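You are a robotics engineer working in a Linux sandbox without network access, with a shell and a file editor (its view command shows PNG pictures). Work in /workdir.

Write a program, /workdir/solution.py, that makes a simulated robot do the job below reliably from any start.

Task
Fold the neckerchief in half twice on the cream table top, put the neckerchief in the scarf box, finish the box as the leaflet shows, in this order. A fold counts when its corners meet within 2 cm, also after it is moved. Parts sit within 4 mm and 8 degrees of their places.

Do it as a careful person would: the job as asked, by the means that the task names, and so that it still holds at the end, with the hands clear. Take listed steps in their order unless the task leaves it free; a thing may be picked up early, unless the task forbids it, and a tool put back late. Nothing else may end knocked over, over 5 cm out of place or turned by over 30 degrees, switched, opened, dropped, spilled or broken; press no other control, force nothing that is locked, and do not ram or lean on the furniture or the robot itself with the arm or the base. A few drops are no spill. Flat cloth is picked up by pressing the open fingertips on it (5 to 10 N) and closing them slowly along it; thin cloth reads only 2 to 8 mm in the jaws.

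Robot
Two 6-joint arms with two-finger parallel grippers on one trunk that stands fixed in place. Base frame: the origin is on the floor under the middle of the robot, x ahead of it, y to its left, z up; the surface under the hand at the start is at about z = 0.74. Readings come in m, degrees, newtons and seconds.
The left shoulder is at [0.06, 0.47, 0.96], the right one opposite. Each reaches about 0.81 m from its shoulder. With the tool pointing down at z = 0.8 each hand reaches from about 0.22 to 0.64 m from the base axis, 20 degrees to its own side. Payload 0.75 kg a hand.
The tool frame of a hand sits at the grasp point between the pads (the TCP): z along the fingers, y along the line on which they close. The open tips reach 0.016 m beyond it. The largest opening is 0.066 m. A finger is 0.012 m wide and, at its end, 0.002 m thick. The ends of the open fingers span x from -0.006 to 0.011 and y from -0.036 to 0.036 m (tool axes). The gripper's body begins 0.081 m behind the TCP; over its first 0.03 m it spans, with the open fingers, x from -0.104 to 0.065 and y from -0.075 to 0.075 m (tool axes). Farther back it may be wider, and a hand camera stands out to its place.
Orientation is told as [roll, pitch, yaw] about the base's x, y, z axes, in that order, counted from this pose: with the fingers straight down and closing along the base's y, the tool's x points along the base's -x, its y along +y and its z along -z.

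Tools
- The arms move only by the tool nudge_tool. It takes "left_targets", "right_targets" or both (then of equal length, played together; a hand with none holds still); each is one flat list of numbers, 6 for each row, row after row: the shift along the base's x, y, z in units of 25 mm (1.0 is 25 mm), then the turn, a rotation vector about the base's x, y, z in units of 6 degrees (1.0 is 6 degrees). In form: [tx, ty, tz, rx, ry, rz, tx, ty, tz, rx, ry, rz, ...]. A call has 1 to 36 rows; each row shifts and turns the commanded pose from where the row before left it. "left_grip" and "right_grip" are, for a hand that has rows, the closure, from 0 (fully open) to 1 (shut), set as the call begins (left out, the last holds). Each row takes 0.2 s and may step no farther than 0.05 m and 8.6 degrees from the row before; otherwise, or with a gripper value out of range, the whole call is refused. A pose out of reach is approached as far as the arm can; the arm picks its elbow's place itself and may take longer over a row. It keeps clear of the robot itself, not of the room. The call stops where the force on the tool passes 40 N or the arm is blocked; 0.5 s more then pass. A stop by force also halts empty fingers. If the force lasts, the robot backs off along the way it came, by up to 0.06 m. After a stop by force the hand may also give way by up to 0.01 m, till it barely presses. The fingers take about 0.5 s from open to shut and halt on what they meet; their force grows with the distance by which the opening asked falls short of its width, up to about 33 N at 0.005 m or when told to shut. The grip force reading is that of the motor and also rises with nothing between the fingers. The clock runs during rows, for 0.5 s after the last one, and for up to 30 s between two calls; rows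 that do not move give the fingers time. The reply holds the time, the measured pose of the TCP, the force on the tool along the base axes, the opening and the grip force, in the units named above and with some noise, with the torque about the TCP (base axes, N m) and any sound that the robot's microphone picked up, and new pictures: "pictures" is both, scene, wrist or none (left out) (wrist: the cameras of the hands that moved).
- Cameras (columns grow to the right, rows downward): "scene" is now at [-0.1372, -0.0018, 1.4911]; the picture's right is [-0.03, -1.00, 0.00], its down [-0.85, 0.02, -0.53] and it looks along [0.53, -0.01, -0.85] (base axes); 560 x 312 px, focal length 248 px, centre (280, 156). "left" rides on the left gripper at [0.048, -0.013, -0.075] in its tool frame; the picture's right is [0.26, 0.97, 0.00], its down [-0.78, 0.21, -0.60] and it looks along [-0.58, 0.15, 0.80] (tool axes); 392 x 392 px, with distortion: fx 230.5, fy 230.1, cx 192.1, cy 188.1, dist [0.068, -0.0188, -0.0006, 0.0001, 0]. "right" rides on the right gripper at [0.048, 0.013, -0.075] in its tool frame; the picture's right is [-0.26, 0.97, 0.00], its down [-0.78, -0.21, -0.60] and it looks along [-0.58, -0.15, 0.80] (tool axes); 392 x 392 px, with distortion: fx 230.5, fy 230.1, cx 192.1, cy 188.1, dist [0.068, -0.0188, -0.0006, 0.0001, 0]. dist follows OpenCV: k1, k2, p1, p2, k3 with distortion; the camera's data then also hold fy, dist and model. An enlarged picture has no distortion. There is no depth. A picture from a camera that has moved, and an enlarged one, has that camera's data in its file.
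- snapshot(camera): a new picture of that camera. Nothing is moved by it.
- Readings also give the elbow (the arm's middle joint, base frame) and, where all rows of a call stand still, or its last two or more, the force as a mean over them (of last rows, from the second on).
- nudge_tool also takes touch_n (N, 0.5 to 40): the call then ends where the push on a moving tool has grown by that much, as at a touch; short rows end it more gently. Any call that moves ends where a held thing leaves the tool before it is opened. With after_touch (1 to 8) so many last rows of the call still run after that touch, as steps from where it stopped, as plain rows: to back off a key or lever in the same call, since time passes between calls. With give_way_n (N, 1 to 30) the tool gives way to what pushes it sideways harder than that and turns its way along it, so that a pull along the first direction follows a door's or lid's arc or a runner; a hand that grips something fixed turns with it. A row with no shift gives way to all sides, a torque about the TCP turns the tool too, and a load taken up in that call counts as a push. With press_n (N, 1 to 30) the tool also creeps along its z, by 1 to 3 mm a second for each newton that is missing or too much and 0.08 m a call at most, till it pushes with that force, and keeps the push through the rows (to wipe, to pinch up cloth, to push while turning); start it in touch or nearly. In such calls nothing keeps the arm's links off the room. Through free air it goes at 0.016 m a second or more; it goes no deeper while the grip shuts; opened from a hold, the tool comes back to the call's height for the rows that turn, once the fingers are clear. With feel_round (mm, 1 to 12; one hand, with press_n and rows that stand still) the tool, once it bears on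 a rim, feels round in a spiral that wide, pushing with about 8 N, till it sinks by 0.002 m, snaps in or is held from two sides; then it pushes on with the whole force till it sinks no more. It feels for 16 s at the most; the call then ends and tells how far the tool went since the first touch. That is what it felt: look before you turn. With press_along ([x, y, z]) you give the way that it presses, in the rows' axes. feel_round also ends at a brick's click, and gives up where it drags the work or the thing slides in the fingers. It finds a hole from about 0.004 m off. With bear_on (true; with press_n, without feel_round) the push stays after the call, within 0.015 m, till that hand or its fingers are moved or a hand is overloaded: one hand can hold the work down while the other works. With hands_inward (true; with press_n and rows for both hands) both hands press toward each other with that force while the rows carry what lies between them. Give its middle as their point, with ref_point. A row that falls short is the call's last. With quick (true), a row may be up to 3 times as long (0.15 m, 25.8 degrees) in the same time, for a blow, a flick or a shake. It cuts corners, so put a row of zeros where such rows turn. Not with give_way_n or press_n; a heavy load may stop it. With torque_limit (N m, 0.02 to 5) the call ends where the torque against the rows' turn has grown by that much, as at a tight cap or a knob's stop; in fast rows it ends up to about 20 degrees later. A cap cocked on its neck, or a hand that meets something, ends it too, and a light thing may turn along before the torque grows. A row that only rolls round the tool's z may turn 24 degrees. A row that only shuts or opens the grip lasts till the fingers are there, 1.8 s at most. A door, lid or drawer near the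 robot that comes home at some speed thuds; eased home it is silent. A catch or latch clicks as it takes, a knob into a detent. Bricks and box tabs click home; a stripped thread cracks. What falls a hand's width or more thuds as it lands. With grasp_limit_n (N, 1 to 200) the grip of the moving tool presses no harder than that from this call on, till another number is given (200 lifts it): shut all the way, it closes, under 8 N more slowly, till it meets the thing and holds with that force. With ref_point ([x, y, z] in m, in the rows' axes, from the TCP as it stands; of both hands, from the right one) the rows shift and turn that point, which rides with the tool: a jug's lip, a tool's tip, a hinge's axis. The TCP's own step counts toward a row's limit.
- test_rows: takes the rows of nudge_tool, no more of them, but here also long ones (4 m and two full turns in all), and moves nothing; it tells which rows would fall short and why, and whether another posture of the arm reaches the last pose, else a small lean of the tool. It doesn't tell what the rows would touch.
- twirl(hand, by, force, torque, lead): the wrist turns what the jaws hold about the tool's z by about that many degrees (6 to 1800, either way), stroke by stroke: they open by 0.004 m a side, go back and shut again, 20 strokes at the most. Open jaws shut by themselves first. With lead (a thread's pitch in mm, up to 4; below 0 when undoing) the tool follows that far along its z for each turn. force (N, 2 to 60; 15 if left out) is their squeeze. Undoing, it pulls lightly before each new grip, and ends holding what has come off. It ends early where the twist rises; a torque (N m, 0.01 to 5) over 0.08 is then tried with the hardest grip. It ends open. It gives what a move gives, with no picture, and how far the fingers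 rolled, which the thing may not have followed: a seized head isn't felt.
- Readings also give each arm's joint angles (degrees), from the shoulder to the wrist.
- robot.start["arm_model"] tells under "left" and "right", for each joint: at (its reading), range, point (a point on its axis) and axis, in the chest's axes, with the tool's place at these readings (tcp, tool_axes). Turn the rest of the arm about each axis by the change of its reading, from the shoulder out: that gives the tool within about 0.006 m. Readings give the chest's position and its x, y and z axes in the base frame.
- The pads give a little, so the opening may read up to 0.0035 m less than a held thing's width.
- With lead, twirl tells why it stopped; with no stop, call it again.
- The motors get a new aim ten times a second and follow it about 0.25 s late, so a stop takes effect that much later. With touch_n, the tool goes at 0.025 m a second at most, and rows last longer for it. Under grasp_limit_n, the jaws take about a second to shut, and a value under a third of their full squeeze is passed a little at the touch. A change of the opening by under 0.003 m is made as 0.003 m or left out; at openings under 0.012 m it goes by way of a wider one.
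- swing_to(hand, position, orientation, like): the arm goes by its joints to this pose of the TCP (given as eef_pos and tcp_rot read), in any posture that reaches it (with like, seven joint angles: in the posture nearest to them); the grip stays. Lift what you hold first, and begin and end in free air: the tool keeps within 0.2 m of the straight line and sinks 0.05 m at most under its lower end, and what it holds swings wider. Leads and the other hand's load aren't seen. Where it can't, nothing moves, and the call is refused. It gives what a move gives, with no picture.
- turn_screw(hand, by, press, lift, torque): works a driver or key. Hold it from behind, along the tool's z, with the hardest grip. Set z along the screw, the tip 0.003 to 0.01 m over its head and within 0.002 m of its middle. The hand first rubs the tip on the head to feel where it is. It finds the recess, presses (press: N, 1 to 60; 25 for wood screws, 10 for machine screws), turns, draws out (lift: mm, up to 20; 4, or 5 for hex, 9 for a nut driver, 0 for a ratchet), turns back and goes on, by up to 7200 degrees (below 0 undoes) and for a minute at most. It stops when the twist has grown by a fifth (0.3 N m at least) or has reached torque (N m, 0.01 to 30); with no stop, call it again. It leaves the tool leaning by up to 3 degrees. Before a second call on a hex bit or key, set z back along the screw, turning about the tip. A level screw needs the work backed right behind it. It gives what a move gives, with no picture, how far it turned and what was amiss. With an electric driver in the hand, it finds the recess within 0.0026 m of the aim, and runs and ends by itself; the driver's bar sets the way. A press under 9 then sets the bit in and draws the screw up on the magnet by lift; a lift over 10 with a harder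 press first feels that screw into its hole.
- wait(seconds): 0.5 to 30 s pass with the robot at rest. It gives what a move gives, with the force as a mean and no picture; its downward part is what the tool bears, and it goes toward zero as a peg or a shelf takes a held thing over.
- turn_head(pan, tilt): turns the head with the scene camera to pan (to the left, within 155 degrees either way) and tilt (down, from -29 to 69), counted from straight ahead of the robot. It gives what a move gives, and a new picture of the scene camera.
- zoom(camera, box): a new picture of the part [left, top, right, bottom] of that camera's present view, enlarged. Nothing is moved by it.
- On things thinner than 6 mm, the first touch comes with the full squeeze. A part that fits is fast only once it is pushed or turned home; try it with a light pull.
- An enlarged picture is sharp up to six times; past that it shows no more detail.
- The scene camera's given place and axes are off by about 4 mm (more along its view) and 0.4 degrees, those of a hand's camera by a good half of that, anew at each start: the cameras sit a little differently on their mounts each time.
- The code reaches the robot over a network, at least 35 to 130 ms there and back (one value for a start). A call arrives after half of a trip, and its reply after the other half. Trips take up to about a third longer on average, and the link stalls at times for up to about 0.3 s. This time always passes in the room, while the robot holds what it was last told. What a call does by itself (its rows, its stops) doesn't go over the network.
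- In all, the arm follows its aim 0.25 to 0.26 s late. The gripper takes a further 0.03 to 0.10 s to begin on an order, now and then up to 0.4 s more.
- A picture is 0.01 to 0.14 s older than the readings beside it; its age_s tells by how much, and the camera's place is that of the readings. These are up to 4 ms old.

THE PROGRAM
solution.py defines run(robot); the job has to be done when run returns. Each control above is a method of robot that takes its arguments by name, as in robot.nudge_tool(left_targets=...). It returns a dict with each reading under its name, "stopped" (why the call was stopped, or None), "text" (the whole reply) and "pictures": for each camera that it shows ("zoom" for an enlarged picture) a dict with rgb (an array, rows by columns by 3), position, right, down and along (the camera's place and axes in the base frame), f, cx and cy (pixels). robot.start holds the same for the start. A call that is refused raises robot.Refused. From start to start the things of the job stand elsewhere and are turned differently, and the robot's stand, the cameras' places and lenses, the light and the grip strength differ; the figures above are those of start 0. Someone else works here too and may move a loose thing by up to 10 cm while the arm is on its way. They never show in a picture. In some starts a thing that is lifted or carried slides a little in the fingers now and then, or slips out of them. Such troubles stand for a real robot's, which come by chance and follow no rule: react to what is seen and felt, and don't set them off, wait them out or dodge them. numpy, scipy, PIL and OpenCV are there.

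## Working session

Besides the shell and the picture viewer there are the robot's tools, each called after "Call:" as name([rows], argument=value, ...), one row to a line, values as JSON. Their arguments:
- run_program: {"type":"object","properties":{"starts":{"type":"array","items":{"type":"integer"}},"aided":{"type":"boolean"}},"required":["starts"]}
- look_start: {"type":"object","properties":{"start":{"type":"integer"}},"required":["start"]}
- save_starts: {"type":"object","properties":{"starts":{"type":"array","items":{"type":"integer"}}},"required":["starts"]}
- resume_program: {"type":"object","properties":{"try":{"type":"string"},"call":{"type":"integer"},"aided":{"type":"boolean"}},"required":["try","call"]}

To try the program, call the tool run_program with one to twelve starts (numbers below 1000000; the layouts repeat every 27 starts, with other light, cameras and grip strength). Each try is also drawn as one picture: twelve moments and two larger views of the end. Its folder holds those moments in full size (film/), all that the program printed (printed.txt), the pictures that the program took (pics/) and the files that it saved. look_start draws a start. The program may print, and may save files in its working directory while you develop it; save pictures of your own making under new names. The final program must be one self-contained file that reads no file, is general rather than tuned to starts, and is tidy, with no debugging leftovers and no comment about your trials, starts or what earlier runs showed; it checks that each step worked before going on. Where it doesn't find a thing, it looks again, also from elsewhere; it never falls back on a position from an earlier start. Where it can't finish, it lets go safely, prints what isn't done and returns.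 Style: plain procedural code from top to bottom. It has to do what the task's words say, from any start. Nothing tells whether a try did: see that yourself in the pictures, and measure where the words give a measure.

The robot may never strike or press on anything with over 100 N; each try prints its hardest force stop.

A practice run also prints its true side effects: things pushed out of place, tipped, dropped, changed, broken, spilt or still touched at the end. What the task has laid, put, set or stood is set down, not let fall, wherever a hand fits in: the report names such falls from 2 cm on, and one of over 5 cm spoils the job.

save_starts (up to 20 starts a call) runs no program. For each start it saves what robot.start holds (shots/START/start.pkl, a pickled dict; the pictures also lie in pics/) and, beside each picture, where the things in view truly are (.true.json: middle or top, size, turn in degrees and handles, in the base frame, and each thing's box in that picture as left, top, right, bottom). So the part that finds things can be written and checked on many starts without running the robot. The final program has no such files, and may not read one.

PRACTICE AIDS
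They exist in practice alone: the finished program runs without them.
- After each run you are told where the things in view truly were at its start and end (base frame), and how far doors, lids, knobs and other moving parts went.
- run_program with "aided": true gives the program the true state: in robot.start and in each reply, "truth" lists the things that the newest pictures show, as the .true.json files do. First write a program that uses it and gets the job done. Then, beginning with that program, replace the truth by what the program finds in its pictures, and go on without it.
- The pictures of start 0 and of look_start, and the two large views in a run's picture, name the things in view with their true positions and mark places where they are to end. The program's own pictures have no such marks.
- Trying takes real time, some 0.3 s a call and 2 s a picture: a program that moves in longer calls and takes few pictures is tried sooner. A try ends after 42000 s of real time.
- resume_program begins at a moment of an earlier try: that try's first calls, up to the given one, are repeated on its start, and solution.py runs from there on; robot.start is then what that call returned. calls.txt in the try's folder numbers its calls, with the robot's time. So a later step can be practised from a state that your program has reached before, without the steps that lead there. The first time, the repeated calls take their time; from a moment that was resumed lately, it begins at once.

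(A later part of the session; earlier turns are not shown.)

```bash
cd /workdir; cat dev/p7b_fold.py; cat dev/off.py; cat tmp/tips.py tmp/states.py tmp/hv.py
```

```text
# ---------------------------------------------------------------- folding

MIDDLE_HOLD = np.array([CLOTH / 2, 0.014])
MIDDLE_PATCHES = [patch((CLOTH / 2 - half, CLOTH / 2 + half), (0.006, depth)) for half, depth in ((0.06, 0.15), (0.09, 0.18), (0.045, 0.21))]


def ahead():
    """How much farther off than usual the table begins."""
    return max(W["near"] - 0.222, 0.0)


def edge_middle(plan, edge):
    """The sheet at the middle of an edge, set along it by the dots and by the stripe's length from the corners."""
    sheet, stripe = edge[3, 0], 0.0172
    middle = on_sheet(sheet, (CLOTH / 2, stripe))
    fits = [fit_print(plan, sheet, uv) for uv in MIDDLE_PATCHES]
    shifts = [0.0] + [(on_sheet(fit, (CLOTH / 2, stripe)) - middle) @ sheet[1] for fit, miss in fits if miss < 0.15]
    for first, way in ((0, 1), (6, -1)):
        if all((i, 0) in edge for i in range(first, 3, way)):
            points = [on_sheet(edge[i, 0], (NODES[i] - way * (NODES[0] - stripe) * (i == first), stripe)) for i in range(first, 3 + way, way)]
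            shifts.append(way * (CLOTH / 2 - stripe - sum(map(dist, points, points[1:]))))
    note("middle", np.array(shifts) * 1000)
    return np.vstack([sheet[0] + np.median(shifts) * sheet[1], sheet[1:]])


def pinch_pair(plan, spots):
    """Both hands pinch their spots (xy, yaw, lean), after a close look."""
    hover(spots)
    seen = {hand: close_look(hand, plan, spot[0]) for hand, spot in spots.items()}
    return all(xy is not None for xy in seen.values()) and pinch({hand: (seen[hand], *spots[hand][1:]) for hand in spots})


def middle_spots(plan, edges):
    """Pinches (xy, yaw, lean) for both hands at the middles of two opposite edges; None if there are none."""
    choices = []
    for pair in zip(edges, edges[2:] + edges[:2]):
        if all((3, 0) in edge for edge in pair) and pair[0][3, 0][2] @ heading(-90) > 0.6:
            sheets = {hand: edge_middle(plan, edge) for hand, edge in zip(HANDS, pair)}
            spots, total = {}, 0
            for hand, sheet in sheets.items():
                xy = on_sheet(sheet, MIDDLE_HOLD)
                cost, yaw, lean = pinch_choice(hand, xy, sheet[1], bearing(sheet[2]))
                spots[hand], total = (xy, yaw, lean), total + cost
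            choices.append((total, spots))
    cost, spots = min(choices, key=lambda choice: choice[0], default=(np.inf, None))
    return spots if cost < 4 else None


def bar_poses(grips, x, y, height, line, rolls, toes=(0, 0)):
    """The hands' poses at the ends of a fold that runs from the right hand to the left one in the direction `line`.

    grips: each hand's distance from the fold's middle and its yaw from `line`.
    rolls: the hands' turns about the fold; toes: their leans toward its middle.
    """
    poses = {}
    for hand, roll, toe in zip(HANDS, np.broadcast_to(rolls, 2), toes):
        half, yaw = grips[hand]
        point = above(np.array([x, y]) + SIDE[hand] * half * heading(line), height)
        R = turn(np.append(-np.radians(roll) * heading(line), 0)) @ tool_pose(point, line + yaw, -SIDE[hand] * toe, line)[:3, :3]
        poses[hand] = frame(point - TIP * R[:, 2], R)
    return poses


def fold_pose(xy, height, line, roll, toe):
    """The right hand's pose on a fold that it holds alone."""
    return bar_poses(dict.fromkeys(HANDS, (0.0, 180)), *xy, height, line, roll, (0, toe))["right"]


def carry_bar(grips, path, step=0.03, **options):
    """Takes the fold through (x, y, height, line, rolls, toes); tells whether it has got there and is still held."""
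    poses = [bar_poses(grips, *point) for point in path]
    glide({hand: [both[hand] for both in poses] for hand in HANDS}, step, **options)
    note("bar", [((pose(hand) - poses[-1][hand])[:3, 3] * 1000).round() for hand in HANDS], [opening(hand) for hand in HANDS])
    return holds_cloth(*HANDS) and all(gap(pose(hand), poses[-1][hand])[0] < 0.04 for hand in HANDS)


def lay_bar(grips, path, tag):
    """Lets the cloth hang still at the path's first point, then lays it down briskly, so that its hems do not tuck under."""
    if not carry_bar(grips, path[:1], rest=8):
        return False
    oc("hang" + tag)
    mark("hang" + tag)
    return carry_bar(grips, path[1:], 0.125, quick=True, rest=1)


def leave_fold(*hands):
    still(hands, 3, dict.fromkeys(hands, 0.02))
    glide({hand: [shifted(pose(hand), -0.03 * pose(hand)[:3, 2]), shifted(pose(hand), -0.05 * pose(hand)[:3, 2] + 0.04 * UP)]
           for hand in hands}, step=0.012)


FIRST_LAY = [(0.59, 0.185, 95), (0.51, 0.165, 100), (0.435, 0.13, 95), (0.393, 0.09, 78), (0.373, 0.055, 60), (0.361, 0.03, 46),
             (0.355, 0.016, 36)]


def first_fold(plan, spots):
    """Lifts the cloth by the middles of two edges, so that it hangs double, and lays it down toward the robot."""
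    if not pinch_pair(plan, spots):
        return False
    left, right = (spots[hand][0] for hand in HANDS)
    middle, line = (left + right) / 2, wrap(bearing(left - right) - 90) + 90
    grips = {hand: (0.182, 180 * round((yaw - line) / 180)) for hand, (_, yaw, _) in spots.items()}
    out, y = ahead(), W["fold line"]
    lay = [(x + out, y, height, 90, roll, (-5, -5)) for x, height, roll in FIRST_LAY]
    if not carry_bar(grips, [(*middle, 0.12, line, 0), (*middle, 0.24, line, 10), (0.48 + out, y, 0.25, 90, 24), (0.55 + out, y, 0.24, 90, 70), lay[0]]):
        return False
    if not lay_bar(grips, lay, "A"):
        return False
    carry_bar(grips, [(0.32 + out, y, 0.014, 90, 18), (0.262 + out, y, 0.014, 90, 0)], 0.015)
    meet("laidA")
    leave_fold(*HANDS)
    return True


def cloth_ends(plan, start, way):
    """How far the cloth goes on from a point in this way."""
    filled = cloth_outline(plan)[1].astype(np.float32)
    steps = np.arange(0, 0.25, 0.001)
    inside = map_coordinates(filled, ((start + steps[:, None] * unit(way) - plan["low"]) / plan["cell"]).T, order=1)
    return float(steps[np.argmax(np.r_[inside[:-1], 0] < 0.5)])


def edge_step(plan, xy, way):
    """How far from xy, in this way, the upper layer ends (told by its stripe), the lowest one, and the fingers begin."""
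    steps = np.arange(-0.035, 0.03, 0.0005)
    points = xy + steps[:, None, None] * way + np.linspace(-0.03, 0.03, 61)[:, None] * [-way[1], way[0]]
    ink, red, dark = (map_coordinates(plan[part].astype(np.float32), np.moveaxis((points - plan["low"]) / plan["cell"], -1, 0), order=1)
                      for part in ("ink", "red", "dark"))
    white = np.clip(ink[:, 18:-18].mean(1) - 0.3, 0, 1) * (abs(steps + 0.0172) < 0.009)
    last = steps[red[:, 18:-18].mean(1) > 0.5].max(initial=steps[0])
    dark = cv2.connectedComponents((dark > 0.3).astype(np.uint8))[1]
    dark = (dark > 0) & np.isin(dark, dark[-20:])
    fingers = [steps[side.any(1)].min(initial=steps[-1]) for side in np.array_split(dark, 2, 1)]
    return float(white @ steps / max(white.sum(), 1e-6)) + 0.0172, float(last), float(np.mean(fingers))


def pinch_step(plan, xy, out):
    """The right hand pinches both layers at their open edge. On two free layers it would take only the upper one.

    So the leaning tips stand on the strip by which the lower layer juts out, and its ridge lifts the upper one into the pads.
    """
    yaw, aim = bearing(out), 0.009
    lean = next((lean for lean in (30, 34, 38) if reaches("right", tool_pose(above(xy + out * 0.02, 0.0), yaw, lean))), 42)
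    hover({"right": (xy, yaw, lean)})
    xy = close_look("right", plan, xy)
    for _ in range(4 * (xy is not None)):
        press_on({"right": (xy + out * aim, yaw, lean)}, 0.005)
        view = hand_view("right")
        top, low, fingers = edge_step(cloth_plan(view, xy - 0.06, xy + 0.06, cell=0.001), xy, out)
        miss = fingers - min((top + low) / 2 - 0.001, top + 0.003)
        dump("step", (view, xy, out))
        note("step", np.array([top, low, fingers, miss]) * 1000)
        if low - top < 0.003:
            break
        if abs(miss) < 0.0018:
            gather(["right"])
            return holds_cloth("right")
        aim -= np.clip(miss, -0.008, 0.008)
    return False


# Way still to go, height, rolls and toes.
SECOND_LAY = [(0.235, 0.195, 78, (12, 15)), (0.155, 0.17, 82, (12, 15)), (0.08, 0.13, 78, (14, 15)), (0.038, 0.09, (56, 70), (14, 15)),
              (0.018, 0.055, (34, 62), (12, 13)), (0.006, 0.03, (16, 56), (10, 11)), (0.0, 0.018, (6, 50), (10, 10))]


def second_lay(y):
    """The way of a fold that runs away from the robot at y: it is turned aslant, where both hands can roll back, and laid."""
    *end, line = (np.interp(y, (-0.075, -0.045, 0.047), values)
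                  for values in ((0.39, 0.387, 0.355), (-0.08, -0.045, 0.025), (123, 130, 137)))
    return [(*(end + way * heading(line - 90)), height, line, rolls, toes) for way, height, rolls, toes in SECOND_LAY]


def second_fold(plan, rim, spine, out):
    """Lifts the doubled cloth by the middles of its open edge and of its fold, and lays it down again."""
    if not pinch_step(plan, rim, out):
        return False
    yaw, aside = bearing(out), 41 + 250 * rim[1]
    glide({"right": [fold_pose(tips("right")[:2], 0.016, yaw + 180, aside, 8)]}, step=0.01, rest=1)
    xy = spine + out * 0.011
    lean = next((lean for lean in (0, 4) if reaches("left", tool_pose(above(xy, 0.0), yaw, lean))), 8)
    hover({"left": (xy, yaw, lean)}, 0.1)
    seen = close_look("left", plan, xy)
    press_on({"left": (xy if seen is None else seen, yaw, lean)}, 0.002)
    length = dist(tips("left")[:2], tips("right")[:2])
    gather(["left"])
    note("length", length)
    mark("heldB")
    if not holds_cloth(*HANDS):
        return False
    grips = dict.fromkeys(HANDS, (length / 2, 180))
    middle, lay = (tips("left") + tips("right"))[:2] / 2, second_lay(W["fold line"])
    if not carry_bar(grips, [(*middle, 0.06, yaw + 180, (0, aside), (lean, 8)), (*(middle + [0.005, 0.01]), 0.13, 180, (-5, aside + 10), (4, 8)),
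                             (*(middle + [0.02, 0.025]), 0.22, 170, (0, aside + 20), (5, 10)),
                             (*lay[1][:2], 0.23, lay[0][3] + 5, (40, 68), (10, 15)), (*lay[0][:2], 0.22, *lay[0][3:]), lay[0]]):
        return False
    if not lay_bar(grips, lay, "B"):
        return False
    meet("laidB")
    mark("laidB")
    leave_square()
    return True


def leave_square():
    """Lets go of the square, drawn round a little so that its closed corner lies well clear of the robot."""
    leave_fold("left")
    *_, line, (_, roll), (_, toe) = second_lay(W["fold line"])[-1]
    glide({"right": [fold_pose(tips("right")[:2] + 0.07 * heading(line - 145), 0.016, line + 18, roll - 14, toe)]}, step=0.012)
    leave_fold("right")


SCOOP_SPAN = 0.034


def scoop_pose(xy, way, lean):
    """The pose in which the lower fingertip stands on the table at xy and points this way."""
    T = tool_pose(above(xy, 0.0), way + 90, lean, way)
    return shifted(T, (SCOOP_SPAN / 2 + 0.002) * T[:3, 1] * np.sign(T[2, 1]) + 0.002 * UP)


def scoop(target, inward):
    """The right hand slides one finger under the cloth as far as `target`, about in the direction `inward`, and shuts."""
    blocks = blocks_but("cloth")
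    for lean, way in ((lean, inward + by) for lean in (45, 35) for by in (0, -10, 10, -20, 20, -30, 30, -40)):
        over = tool_pose(above(target - 0.02 * heading(way), 0.1), way + 90, 20, way)
        start, end = scoop_pose(target - 0.044 * heading(way), way, lean), scoop_pose(target, way, lean)
        if (outward("right", target) - way > 20 and clearance(gripper_points(start, SCOOP_SPAN), blocks) > 0.018
                and reaches("right", over) and reaches("right", over, shifted(start, UP * 0.06), start, end, margin=-0.1)):
            break
    else:
        raise Trouble("the folded neckerchief cannot be reached")
    swing({"right": over}, grips={"right": SCOOP_SPAN})
    come_down({"right": start}, SCOOP_SPAN)
    still(["right"], 6, press_n=3, press_along=[0, 0, -1])
    note("scoop", target, inward, way, lean, (pose("right") - start)[:3, 3] * 1000)
    peek("scoop", ["right"])
    step = np.r_[(end - pose("right"))[:2, 3] / 16, 0, 0, 0, 0]
    nudge({"right": [step] * 16 + [np.zeros(6)] * 2}, press_n=3, press_along=[0, 0, -1])
    note("slid", (pose("right") - end)[:3, 3] * 1000)
    peek("slid", ["right"])
    still(["right"], 10, {"right": 0}, press_n=3, press_along=[0, 0, -1], grasp_limit_n=8)
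    note("scooped", opening("right"))
    lift(["right"], 0.02)
    note("raised", opening("right"))
    return holds_cloth("right")


TRAIL = 0.14                                # the square swings round behind the hand like a trailer of this length
BOX_WAY = [(0.04, 0.08), (0.04, 0.045), (-0.055, -0.051)]       # this and the next are in the box's frame
COMPARTMENT, COMPARTMENT_HALF, BOX_FLOOR = np.array([-0.029, 0.0]), 0.123, 0.004


def overhang(plan, corner, way, across):
    """How far lower layers jut out in this way at a corner of the upper one."""
    outline = plan["low"] + cloth_outline(plan)[0] * plan["cell"] - corner
    outline = outline[(abs(outline @ unit(across)) < 0.03) & (outline @ unit(way) > -0.03)]
    return float(np.percentile(outline @ unit(way), 90)) if len(outline) else np.inf


def share_covered(plan):
    return cloth_outline(plan)[1].sum() * (plan["cell"] / CLOTH) ** 2


def square_in_box():
    """Of a cloth that lies well folded at the box: the shift that would centre it, and its turn from the walls. Otherwise None."""
    view = look_at(carton_corners("box", W["box"]), 0.02)
    plan = cloth_plan(view, W["box"][:2] - [0.2, 0.2], W["box"][:2] + [0.16, 0.22], BOX_FLOOR + 0.003)
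    dump("boxed", view)
    sheets = flat_part(plan, [sheet for sheet, _ in find_corners(plan, 0.5)])
    if (0, 0) not in sheets or len(sheets) < 3 or share_covered(plan) > 0.32:
        return None
    corner, u, v = sheets[0, 0]
    juts = overhang(plan, corner, -u, v), overhang(plan, corner, -v, u)
    sheet = sheets.get((1, 1), sheets[0, 0])
    shift = apply(flat_frame(W["box"]), [*COMPARTMENT, 0])[:2] - on_sheet(sheet, (CLOTH / 4, CLOTH / 4))
    turned = wrap(bearing(sheet[1] + sheet[2]) - 45 - W["box"][2], 90)
    note("IN BOX", np.array(juts) * 1000, len(sheets), share_covered(plan), shift * 1000, turned)
    return (shift, turned) if max(juts) < 0.018 else None


def draw_into_box(trailing):
    """The right hand draws the square, whose middle lies in the direction `trailing` from it, over the box's wall.

    It never pushes the cloth, and the last stretch, across the compartment, turns the square in line with the walls.
    """
    box, xy = flat_frame(W["box"]), tips("right")[:2]
    twist, path = yaw_of("right") - trailing, []
    goals = apply(box, np.c_[BOX_WAY, np.zeros(len(BOX_WAY))])[:, :2]
    for goal in goals:
        while dist(xy, goal) > 0.008 and len(path) < 120:
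            turned = np.clip(wrap(bearing(xy - goal) - trailing), -75, 75)
            xy = xy - 0.01 * heading(trailing + turned)
            trailing += np.degrees(0.01 / TRAIL * np.sin(np.radians(turned)))
            to_wall = apply(np.linalg.inv(box), [*xy, 0])[1] - SHAPES["box"][0][1]
            height = min(np.interp(to_wall, (0.03, 0.13), (0.075, 0.03)), np.interp(dist(xy, goals[-1]), (0, 0.15), (0.028, 0.075)))
            yaw = np.clip(trailing + twist, *outward("right", xy) + np.array([-155, 155]))
            path.append((*xy, height, yaw))
    path = leaning_poses("right", path[1::2] + path[-1:])
    note("draw", len(path), trailing)
    for part in (path[:1], path[1:]):
        glide({"right": part}, step=0.021, rest=1)
        if not holds_cloth("right") or gap(pose("right"), part[-1])[0] > 0.03:
            return
    square = square_in_box()
    shift = 0.025 * unit(goals[-1] - goals[-2]) if square is None else square[0]
    xy = np.clip(apply(np.linalg.inv(box), [*(tips("right")[:2] + shift), 0])[:2], (-0.1, -0.098), (0.0, 0.0))
    glide({"right": [tool_pose(above(apply(box, [*xy, 0]), 0.022), yaw)]}, step=0.01, rest=1)
    still(["right"], 3, {"right": 0.02})
    lift(["right"], 0.08)
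"""offline helper: from off import *"""
import glob,pickle,json,sys
for _p in sorted(glob.glob('/workdir/dev/p[1-7]*.py')): exec(compile(open(_p).read(),_p,'exec'))
np.set_printoptions(precision=3,suppress=True,linewidth=200)
def note(*a): print(*a)
def mark(*a): pass
def dump(*a): pass
def meet(*a): pass
def loadpic(base):
    p=json.load(open(base+'.json')); p['rgb']=cv2.imread(base+'.png')[...,::-1].copy()
    for k in('position','right','down','along'): p[k]=np.array(p[k])
    return p
def start(s):
    d=pickle.load(open(f'/workdir/shots/{s}/start.pkl','rb'))
    W.update(reply=d,table=.74,scene={'mount':np.eye(4)}); load_arms(d)
    v=view_of(d['pictures']['scene'],'scene'); learn_tint(v); W['overview']=v
    T={t['name']:t for t in json.load(open(f'/workdir/shots/{s}/pics/000_scene.true.json'))['things'] if 'centre' in t}
    return v,T
def load(f):
    obj,st,T=pickle.load(open(f,'rb')); W.update(st); return obj,T
def montage(path,ims,cols,sc=1):
    ims=[cv2.resize(np.ascontiguousarray(i),None,fx=sc,fy=sc,interpolation=cv2.INTER_AREA if sc<1 else cv2.INTER_CUBIC) if sc!=1 else i for i in ims]
    ims=[np.dstack([i]*3) if i.ndim==2 else i for i in ims]
    H=max(i.shape[0] for i in ims); Wd=max(i.shape[1] for i in ims)
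    ims=[cv2.copyMakeBorder(np.ascontiguousarray(i),0,H-i.shape[0]+2,0,Wd-i.shape[1]+2,0) for i in ims]
    while len(ims)%cols: ims.append(ims[0]*0)
    cv2.imwrite(path,np.vstack([np.hstack(ims[i:i+cols]) for i in range(0,len(ims),cols)])[...,::-1])
def draw_corners(v,plan,corners,T=None,sc=1.0):
    lo=plan['low']; hi=lo+np.array(plan['ink'].shape)*plan['cell']; c=.0015/sc
    im=plan_of(v,lo,hi,.002,c)[0][::-1,::-1].copy()
    def px(p): q=(np.asarray(p)[:2]-lo)/c; return (int(im.shape[1]-1-q[1]),int(im.shape[0]-1-q[0]))
    for sh,m in corners:
        for k in (1,2): cv2.line(im,px(sh[0]),px(sh[0]+.07*sh[k]),(0,255,0) if m<.5 else (0,160,255),1)
        cv2.putText(im,'%.2f'%m,px(sh[0]),0,.45,(0,0,0),1)
    if T and 'neckerchief' in T:
        for p in T['neckerchief']['own_corners']: cv2.circle(im,px(p),3,(0,255,255),1)
    return im
def draw_nodes(v,plan,sheets,T=None,sc=1.0):
    im=draw_corners(v,plan,[],T,sc); lo=plan['low']; c=.0015/sc
    def px(p): q=(np.asarray(p)[:2]-lo)/c; return (int(im.shape[1]-1-q[1]),int(im.shape[0]-1-q[0]))
    for n,sh in sheets.items():
        p=on_sheet(sh,NODES[list(n)])
        for k in (1,2): cv2.line(im,px(p-.012*sh[k]),px(p+.012*sh[k]),(0,255,0),1)
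    return im
def margins(grips,path,show=True):
    worst={}
    for h in HANDS:
        poses=[bar_poses(grips,*p)[h] for p in path]; q=solve_arm(h,poses[0],None,-30); out=[]
        for A,B in zip(poses,poses[1:]):
            Q=[]
            for t in np.linspace(0,1,7)[1:]:
                q=None if q is None else solve_arm(h,between(A,B,t),q,-60)
                if q is not None: Q.append(np.degrees(q))
            if q is None: out.append((-99,'X')); continue
            Q=np.array(Q); c=clearance(gripper_points(B,0),np.array([PLATE]))
            m=[Q[:,2].min()-20,Q[:,4].min()-8,126-Q[:,4].max(),175-abs(Q[:,5]).max(),175-abs(Q[:,3]).max(),c*1000,70-Q[:,1].max()]
            out.append((round(min(m)),'espRfPh'[int(np.argmin(m))]))
        if show: print(h,' '.join('%d%s'%o for o in out))
        worst[h]=min(out)
    return worst
def run_dir(r): return '/workdir/runs/%s_start%s'%tuple(r.split('_'))
def zoom_at(d,call):
    """the zoom picture taken at (or last before) this call; W must be loaded"""
    z=[int(l.split()[0]) for l in open(d+'/calls.txt') if l.split()[-1]=='zoom']; P=sorted(glob.glob(d+'/pics/*_zoom.png'),key=lambda f:int(f.split('/')[-1].split('_')[0]))
    k=max(i for i,c in enumerate(z) if c<=call)
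    return view_of(loadpic(P[k][:-4]),'scene')
import sys; sys.path.insert(0,'/workdir/dev')
from off import *
ims=[]
for s in sys.argv[2:]:
    F=sorted(glob.glob('/workdir/runs/%s_start%s/*_tip.pkl'%(sys.argv[1],s)))
    for f in F[:2]:
        (v,corners,spot),T=load(f); y=cloth_middle(); plan=cloth_plan(v,np.array([.2,y-.3]),np.array([.72,y+.3])); sc=.6
        im=draw_corners(v,plan,[],T,sc); q=(spot[0]-plan['low'])/(.0015/sc); cv2.circle(im,(int(im.shape[1]-1-q[1]),int(im.shape[0]-1-q[0])),4,(0,255,0),1); cv2.putText(im,s+' '+f.split('/')[-1][:3],(3,14),0,.45,(0,0,255),1); ims.append(im)
montage('/workdir/tmp/a.png',ims,6)
import sys; sys.path.insert(0,'/workdir/dev')
from off import *
# usage: states.py cols scale run_start:call ...
ims=[]
for a in sys.argv[3:]:
    d,calls=a.split(':'); d=glob.glob('/workdir/runs/'+d.replace('_','_start'))[0]
    F=sorted(glob.glob(d+'/*_state.pkl')+glob.glob(d+'/*_boxed.pkl'),key=lambda f:int(f.split('/')[-1].split('_')[0]))
    F=[f for f in F if 'mark' not in f]
    for c in calls.split(','):
        f=F[int(c[1:])] if c[0]=='i' else [f for f in F if int(f.split('/')[-1].split('_')[0])==int(c)][0]
        v,T=load(f); y=cloth_middle(); plan=cloth_plan(v,np.array([.2,y-.3]),np.array([.72,y+.3]))
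        im=draw_corners(v,plan,[],T,float(sys.argv[2])); cv2.putText(im,a.split(':')[0]+' '+f.split('/')[-1][:-10],(3,14),0,.45,(0,0,255),1); ims.append(im)
montage('/workdir/tmp/a.png',ims,int(sys.argv[1]))
import sys; sys.path.insert(0,'/workdir/dev')
from off import *
# usage: hv.py cols scale run_start:call,...  : head snapshot at that call, middle part
ims=[]
for a in sys.argv[3:]:
    d,calls=a.split(':'); D=run_dir(d)
    z=[int(l.split()[0]) for l in open(D+'/calls.txt') if l.split()[-1] in('snapshot','turn_head')]
    P=sorted(glob.glob(D+'/pics/*_scene.png'),key=lambda f:int(f.split('/')[-1].split('_')[0]))
    P=P[len(P)-len(z):] if len(P)>=len(z) else P
    for c in calls.split(','):
        k=max(i for i,x in enumerate(z) if x<=int(c)); im=cv2.imread(P[k])[...,::-1][40:,150:410].copy()
        cv2.putText(im,d+' '+c,(3,12),0,.35,(0,0,255),1); ims.append(im)
montage('/workdir/tmp/a.png',ims,int(sys.argv[1]),float(sys.argv[2]))
```

```bash
cd /workdir; python3 tmp/tips.py 104 3 4 13 14 10 8; cat runs/104_start3/log.txt | cut -c1-200 | head -90
```

```text
34 #19 calibrated {'left': 8, 'right': 8} 0.1259527518551397 1310
34 #20 DONE calibrate
34 #24 gift_in scent bottle scene (array([0.45 , 0.211, 0.037]), 0.0, '', '0.37')
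34 #24 move left scent bottle [0.45  0.211 0.037] (0, 0, 0.01) [0.582 0.381 0.   ]
58 #26 close scent bottle [ 1.378  0.53  -0.   ] -0.8192882924368519 0.5196382919367081
64 #31 at grip [ 0.135  1.262 -0.13 ]
66 #32 gripped 0.0202 12.6 [ 0.534  0.756 -0.036]
75 #38   sink [ 1.91  -0.159 10.945] [-2.8, 0.7, 3.0]
76 #39   sink [ 3.31  -0.347  9.845] [2.1, -0.8, 2.8]
77 #40   sink [0.725 0.155 6.373] [-0.2, -0.7, 2.3]
78 #41   sink [ 1.615 -0.044  5.87 ] [3.8, -1.4, 5.3]
79 #42   sink [ 1.707 -0.038  5.571] [6.1, -1.9, 9.0]
80 #43 set down [ 1.603 -0.037 -0.331]
88 #51 gift_in ring case scene (array([0.547, 0.249, 6.104]), 0.0, '', '0.24')
88 #51 move left ring case [0.547 0.249 6.104] (0, 0, 0.01) [0.582 0.461 0.   ]
100 #53 close ring case [ 1.294  1.211 -0.   ] -1.0913902565506248 0.4789258257451311
106 #58 at grip [ 0.297  0.761 -2.594]
108 #59 gripped 0.0291 13.4 [-0.902  0.77  -2.595]
120 #67   sink [ 2.696  0.184 12.177] [2.4, -0.3, 3.5]
121 #68   sink [0.287 1.656 8.991] [1.5, 0.4, 2.5]
122 #69   sink [-0.419  1.769  5.806] [1.6, 0.8, 3.3]
123 #70   sink [0.682 0.966 5.506] [3.4, 0.2, 7.5]
124 #71   sink [0.882 0.965 5.405] [0.0, 0.0, 9.9]
124 #72 set down [ 0.882  0.965 -0.595]
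132 #80 gift_in lip balm scene (array([ 0.597, -0.329,  9.341]), 0.0, '', '0.35')
132 #80 move right lip balm [ 0.597 -0.329  9.341] (0, 0, 0.01) [ 0.582 -0.559  0.   ]
144 #82 close lip balm [0.276 0.794 0.   ] 1.2146030777476682 0.4387051155850855
148 #85 at grip [ 0.624 -0.431  0.756]
150 #86 gripped 0.0224 11.7 [-0.792 -0.914 -0.36 ]
160 #93   sink [-0.858  0.651  6.855] [-10.5, 2.8, 2.5]
160 #94   sink [0.063 0.212 6.269] [-12.0, 2.9, 6.4]
162 #95   sink [1.06  0.203 6.179] [-10.9, 1.3, 7.2]
162 #96 set down [1.261 0.216 0.282]
169 #104 gift_in cedar block scene (array([  0.603,   0.137, -42.715]), 0.0, '', '0.12')
169 #104 move left cedar block [  0.603   0.137 -42.715] (0, 18, 0.01) [0.582 0.541 0.   ]
183 #106 close cedar block [0.817 1.615 0.   ] -0.7017172795523265 0.28451350986311075
191 #114 at grip [-1.064  0.824 -1.372]
193 #115 gripped 0.0263 13.1 [-1.168  0.709 -1.373]
207 #123   sink [-0.31   1.638  7.382] [2.1, 0.1, 2.2]
208 #124   sink [-0.304  1.141  5.793] [-5.2, -0.7, 4.5]
209 #125   sink [0.495 1.15  5.596] [-5.6, -1.1, 8.1]
210 #126   sink [2.302 1.168 5.3  ] [-5.1, -0.3, 10.7]
211 #127 set down [ 2.105  1.065 -0.601]
218 #134 MARK look 134
218 #135 NODES 0 0
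218 #136 STATE [ 0.427  0.051  0.741  0.36  -0.06   0.741  0.418 -0.197  0.741  0.545 -0.014  0.743] 0.24
218 #136 STATE MEET [(130, 1, 0), (135, 3, 0)] max 248
218 #136 STEP spread_from_heap
232 #145 down [array([ 1.112, -0.106,  1.631])]
236 #147 pressed [array([ 3.996, -4.125, -0.774])]
241 #148 stuck [0.0115]
243 #149 pinched [('left', 0.0112)]
244 #150 lifted [0.0109]
252 #156 MARK look 156
252 #157 NODES 0 0
252 #158 STATE [ 0.41   0.052  0.741  0.36  -0.06   0.741  0.418 -0.197  0.741  0.547 -0.015  0.743] 0.24
252 #158 STATE MEET [(123, 1, 0), (149, 2, 1)] max 249
252 #158 STEP spread_from_heap
267 #167 down [array([-1.814,  0.203,  0.645])]
270 #169 pressed [array([-0.647, -1.973, -0.456])]
276 #170 pinched [('left', 0.0048)]
278 #171 lifted [0.0036]
284 #172 haul [array([ 10., -11.,  11.])] [0.0034]
290 #173 haul [array([-7.,  3.,  8.])] [0.0034]
299 #175 tip right 0 (array([0.391, 0.089]), 50.0, np.int64(18))
305 #182 down [array([0.229, 0.14 , 2.653])]
309 #184 pressed [array([2.777, 5.132, 4.519])]
314 #185 stuck [0.014]
315 #186 pinched [('right', 0.0137)]
316 #187 lifted [0.0132]
318 #189 !! nudge_tool stopped in row 10 (right hand): the held thing left the tool; the commanded pose is now the measured one []
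326 #191 tip right 0 (array([0.467, 0.023]), 50.0, np.int64(18))
333 #198 down [array([2.613, 1.189, 5.313])]
336 #200 pressed [array([6.263, 4.89 , 5.127])]
344 #201 pinched [('right', 0.0)]
345 #202 lifted [0.0]
361 #206 tip right 0 (array([ 0.516, -0.037]), 19.999999999999993, np.int64(12))
367 #213 down [array([ 1.137, -0.358,  2.115])]
370 #215 pressed [array([3.278, 1.233, 4.181])]
376 #216 pinched [('right', 0.0022)]
377 #217 lifted [0.0022]
377 #217 MARK PC 217
382 #218 haul [array([ 8., -6., -3.]), array([11.,  8., 14.])] [0.0034, 0.0022]
386 #219 haul [array([-10.,   6.,   3.]), array([-9., -6.,  1.])] [0.0034, 0.0022]
388 #220 haul [array([4., 2., 5.])] [0.0034]
405 #226 tip left 0 (array([ 0.445, -0.031]), -39.99999999999999, np.int64(12))
411 #233 down [array([0.981, 1.182, 1.302])]
414 #235 pressed [array([ 3.834, -2.574,  0.528])]
420 #236 pinched [('left', 0.0025)]
421 #237 lifted [0.0025]
```

View /workdir/tmp/a.png

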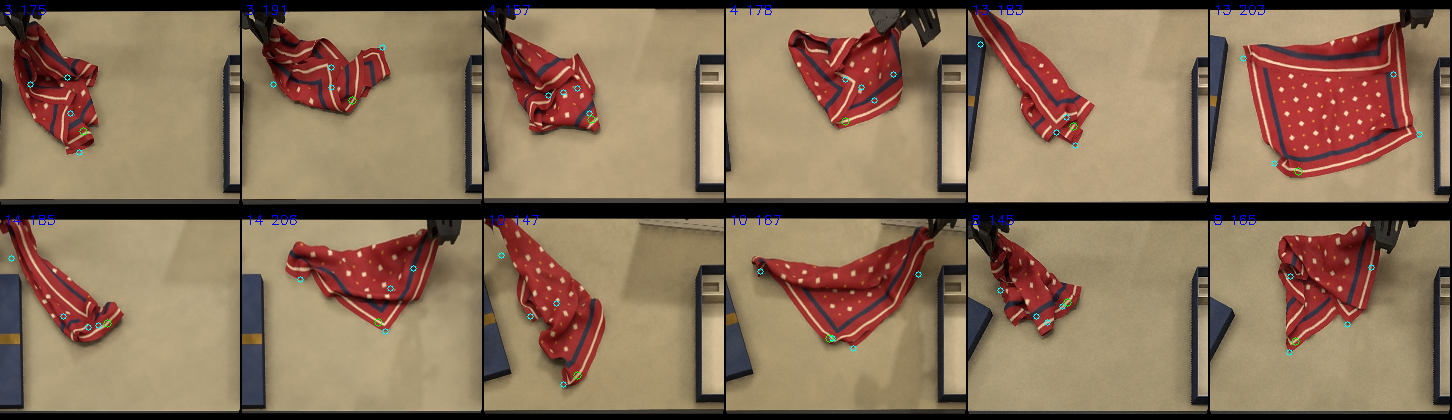

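```bash
cd /workdir; python3 tmp/states.py 4 1.0 104_3:i0 104_4:i0 104_7:i0 104_8:i0 104_10:i0 104_13:i0 104_14:i0 104_15:i0 104_17:i0 104_18:i0 104_19:i0 104_20:i0; ls runs | tr '\n' ' ' | tail -c 1500
```

```text
012_start1 013_start1 014_start1 015_start1 016_start1 017_start1 018_start1 019_start1 020_start1 021_start1 022_start1 023_start1 024_start1 025_start1 026_start1 027_start1 028_start1 029_start1 030_start1 031_start1 032_start1 033_start1 034_start1 035_start1 036_start1 037_start12 037_start15 037_start21 037_start25 037_start3 037_start8 038_start3 039_start3 040_start3 041_start3 042_start3 043_start3 044_start3 045_start0 045_start12 045_start16 045_start23 045_start4 045_start9 046_start12 046_start19 046_start23 046_start4 046_start5 046_start9 047_start19 048_start4 049_start19 050_start4 051_start19 052_start19 053_start19 054_start19 055_start19 056_start19 057_start19 058_start19 059_start19 060_start19 061_start19 062_start19 063_start19 064_start19 065_start19 066_start19 067_start19 068_start19 069_start19 070_start19 071_start19 072_start19 073_start19 074_start19 075_start19 076_start19 077_start19 078_start19 079_start19 080_start19 081_start19 082_start19 083_start19 084_start19 085_start19 086_start19 087_start19 088_start19 089_start19 090_start19 091_start19 092_start19 093_start19 094_start19 095_start0 095_start1 095_start11 095_start12 095_start16 095_start2 095_start21 095_start23 095_start24 095_start5 095_start6 095_start9 096_start6 097_start6 098_start6 099_start6 100_start6 101_start6 102_start6 103_start6 104_start10 104_start13 104_start14 104_start15 104_start17 104_start18 104_start19 104_start20 104_start3 104_start4 104_start7 104_start8 
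```

View /workdir/tmp/a.png

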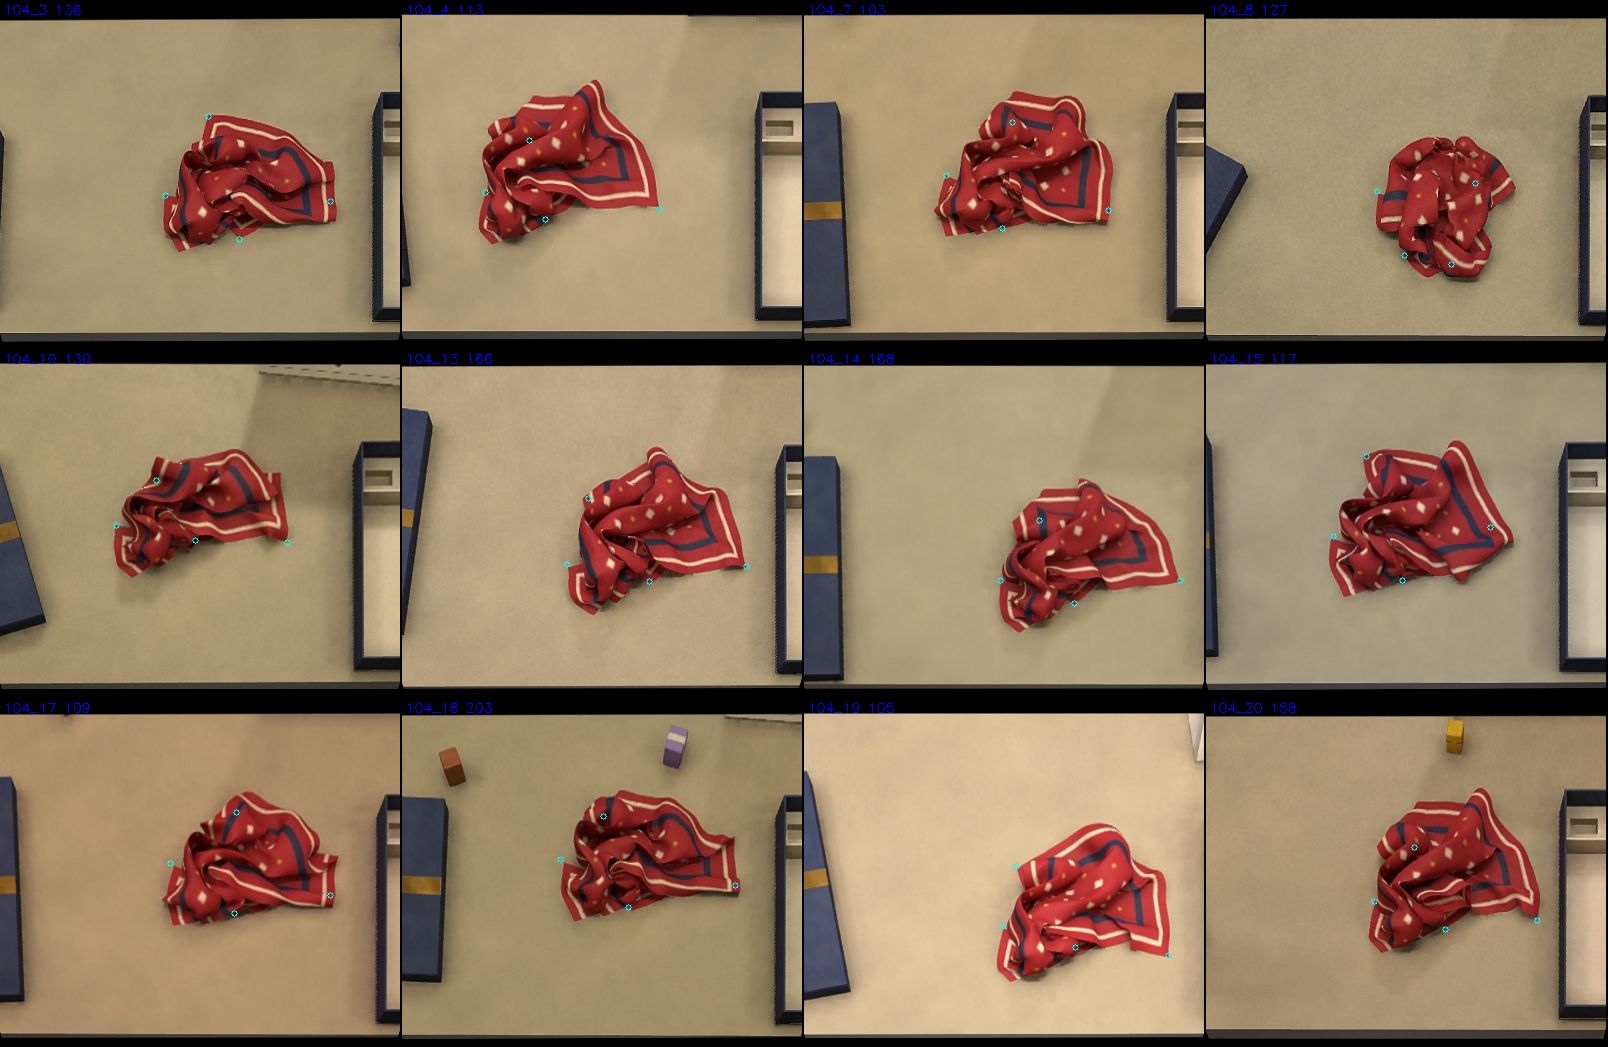

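```bash
cd /workdir; python3 tmp/states.py 6 0.75 104_7:i1,i2,i3 104_15:i1,i2,i3 104_17:i1,i2,i3 104_18:i1,i2,i3 104_19:i1,i2,i3 104_20:i1,i2,i3; for s in 7 15 17 18 19 20; do echo == $s; grep -E "STEP|NODES|taut|edge pair" runs/104_start$s/log.txt | head -11 | cut -c1-110; done
```

```text
== 7
177 #102 NODES 0 0
177 #103 STEP spread_from_heap
294 #159 taut [221.241 231.673 244.347 258.081 269.852 282.633]
311 #170 NODES 2 21
311 #171 STEP spread_by_edge
344 #184 edge pair 0.32799999999999996 88.34685672953432 {'left': 0, 'right': 0}
363 #196 NODES 2 31
363 #197 STEP spread_by_edge
402 #217 edge pair 0.32799999999999996 91.02956041610243 {'left': 0, 'right': 0}
421 #229 NODES 3 22
421 #230 STEP spread_by_edge
== 15
196 #116 NODES 0 0
196 #117 STEP spread_from_heap
312 #175 taut [219.75  231.705 244.644 256.399 266.982 279.22  291.777]
329 #188 NODES 2 24
329 #189 STEP spread_by_edge
360 #202 edge pair 0.24900000000000003 78.40858677568107 {'left': 0, 'right': 0}
380 #217 NODES 2 12
380 #218 STEP spread_by_edge
406 #230 edge pair 0.229 99.87168135308931 {'left': 0, 'right': 0}
426 #244 NODES 2 13
426 #245 STEP spread_by_edge
== 17
184 #108 NODES 0 0
184 #109 STEP spread_from_heap
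304 #165 taut [221.761 233.808 246.178 258.109 268.363 282.741]
320 #176 NODES 2 20
320 #177 STEP spread_by_edge
349 #189 edge pair 0.32799999999999996 96.91894137383369 {'left': 0, 'right': 0}
372 #201 NODES 2 24
372 #202 STEP spread_by_edge
413 #222 edge pair 0.32799999999999996 80.5577028668413 {'left': 0, 'right': 0}
432 #234 NODES 2 15
432 #235 STEP spread_by_edge
== 18
321 #202 NODES 0 0
321 #203 STEP spread_from_heap
442 #261 taut [221.753 235.139 246.125 254.755 257.861 253.863]
666 #407 NODES 1 18
666 #408 STEP spread_by_edge
696 #421 edge pair 0.24900000000000003 102.57431440907754 {'left': 0, 'right': 0}
926 #568 NODES 1 21
926 #569 STEP spread_by_edge
957 #582 edge pair 0.229 85.1117780273915 {'left': 0, 'right': 0}
== 19
180 #104 NODES 1 0
180 #105 STEP spread_from_heap
297 #161 taut [217.849 231.522 243.087 253.745 265.471 276.935 287.997]
313 #172 NODES 2 15
313 #173 STEP spread_by_edge
348 #186 edge pair 0.24900000000000003 87.21066773927122 {'left': 0, 'right': 0}
369 #207 NODES 1 21
369 #208 STEP spread_by_edge
407 #228 NODES 1 22
407 #229 STEP spread_by_edge
435 #241 edge pair 0.28900000000000003 80.71242219323824 {'left': 0, 'right': 0}
== 20
254 #157 NODES 1 1
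254 #158 STEP spread_from_heap
383 #221 taut [222.854 235.398 246.462 260.197 271.424 282.571]
399 #240 NODES 3 18
399 #241 STEP spread_by_edge
453 #254 edge pair 0.32799999999999996 80.85076848207653 {'left': 0, 'right': 0}
472 #274 NODES 2 26
472 #275 STEP spread_by_edge
523 #288 edge pair 0.32799999999999996 84.41290835656825 {'left': 0, 'right': 0}
542 #308 NODES 3 24
542 #309 STEP spread_by_edgeTraceback (most recent call last):
  File "/workdir/tmp/states.py", line 10, in <module>
    f=F[int(c[1:])] if c[0]=='i' else [f for f in F if int(f.split('/')[-1].split('_')[0])==int(c)][0]
      ~^^^^^^^^^^^^
IndexError: list index out of range
```

View /workdir/tmp/a.png

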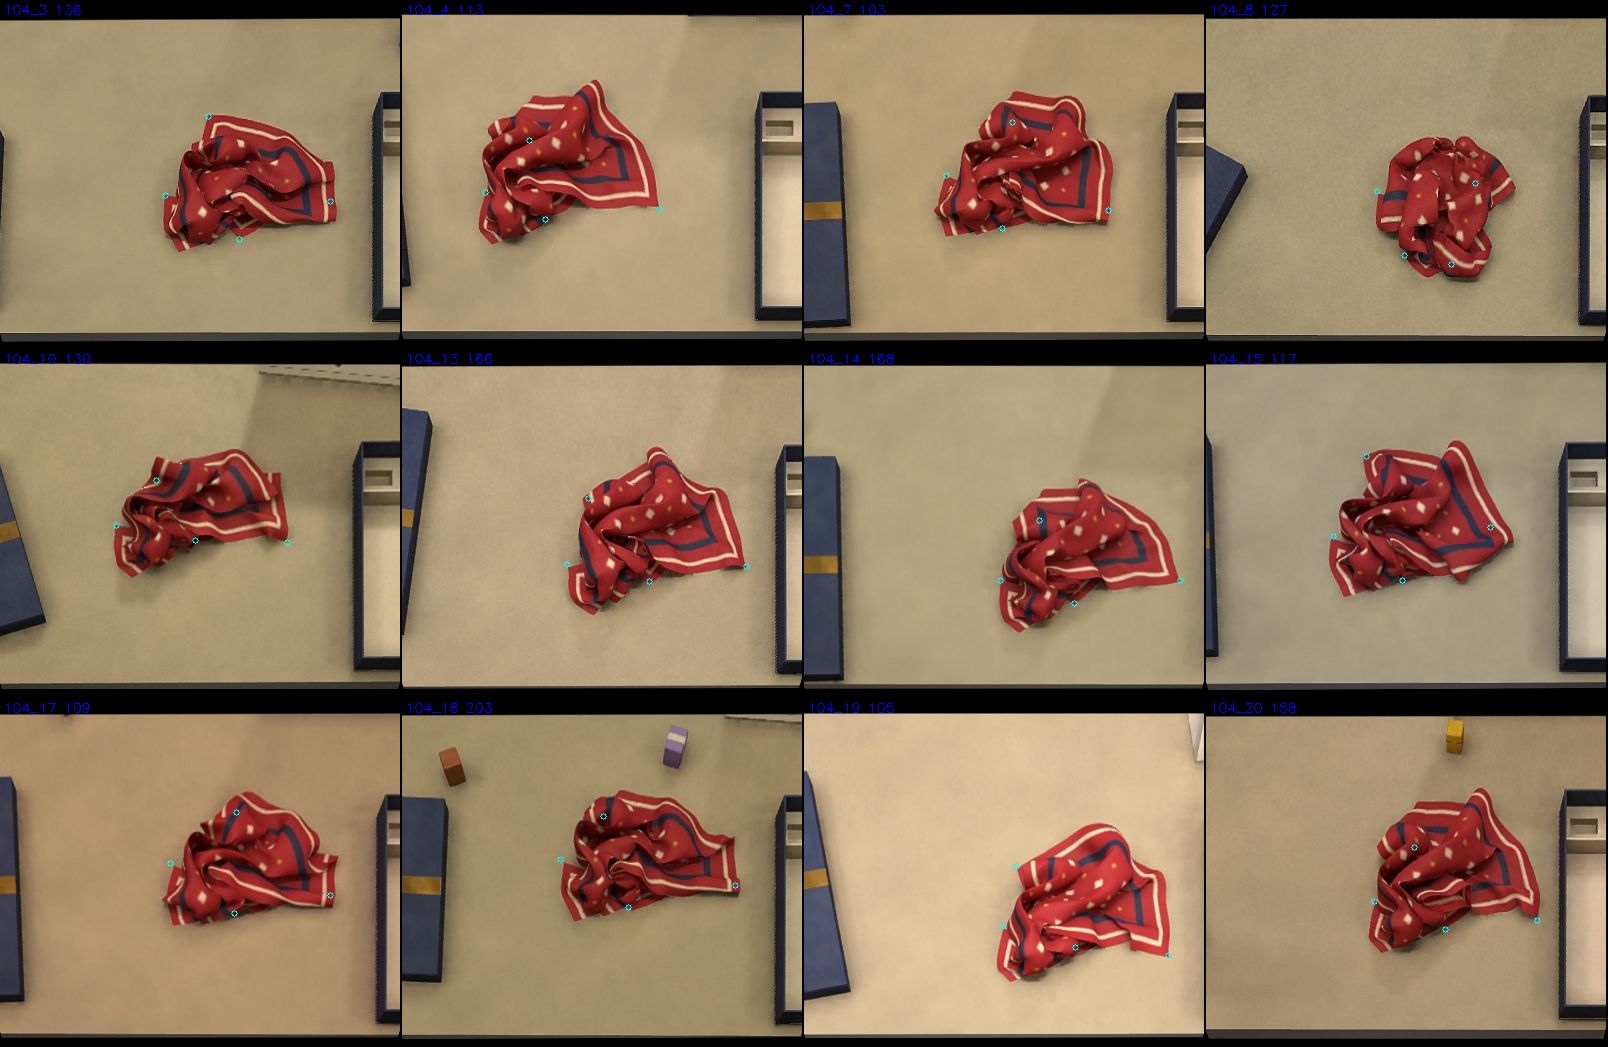

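```bash
cd /workdir; python3 tmp/states.py 6 0.7 104_7:i1,i2,i3 104_15:i1,i2,i3 104_17:i1,i2,i3 104_18:i1,i2,i2 104_19:i1,i2,i3 104_20:i1,i2,i3
```

```text
(no output)
```

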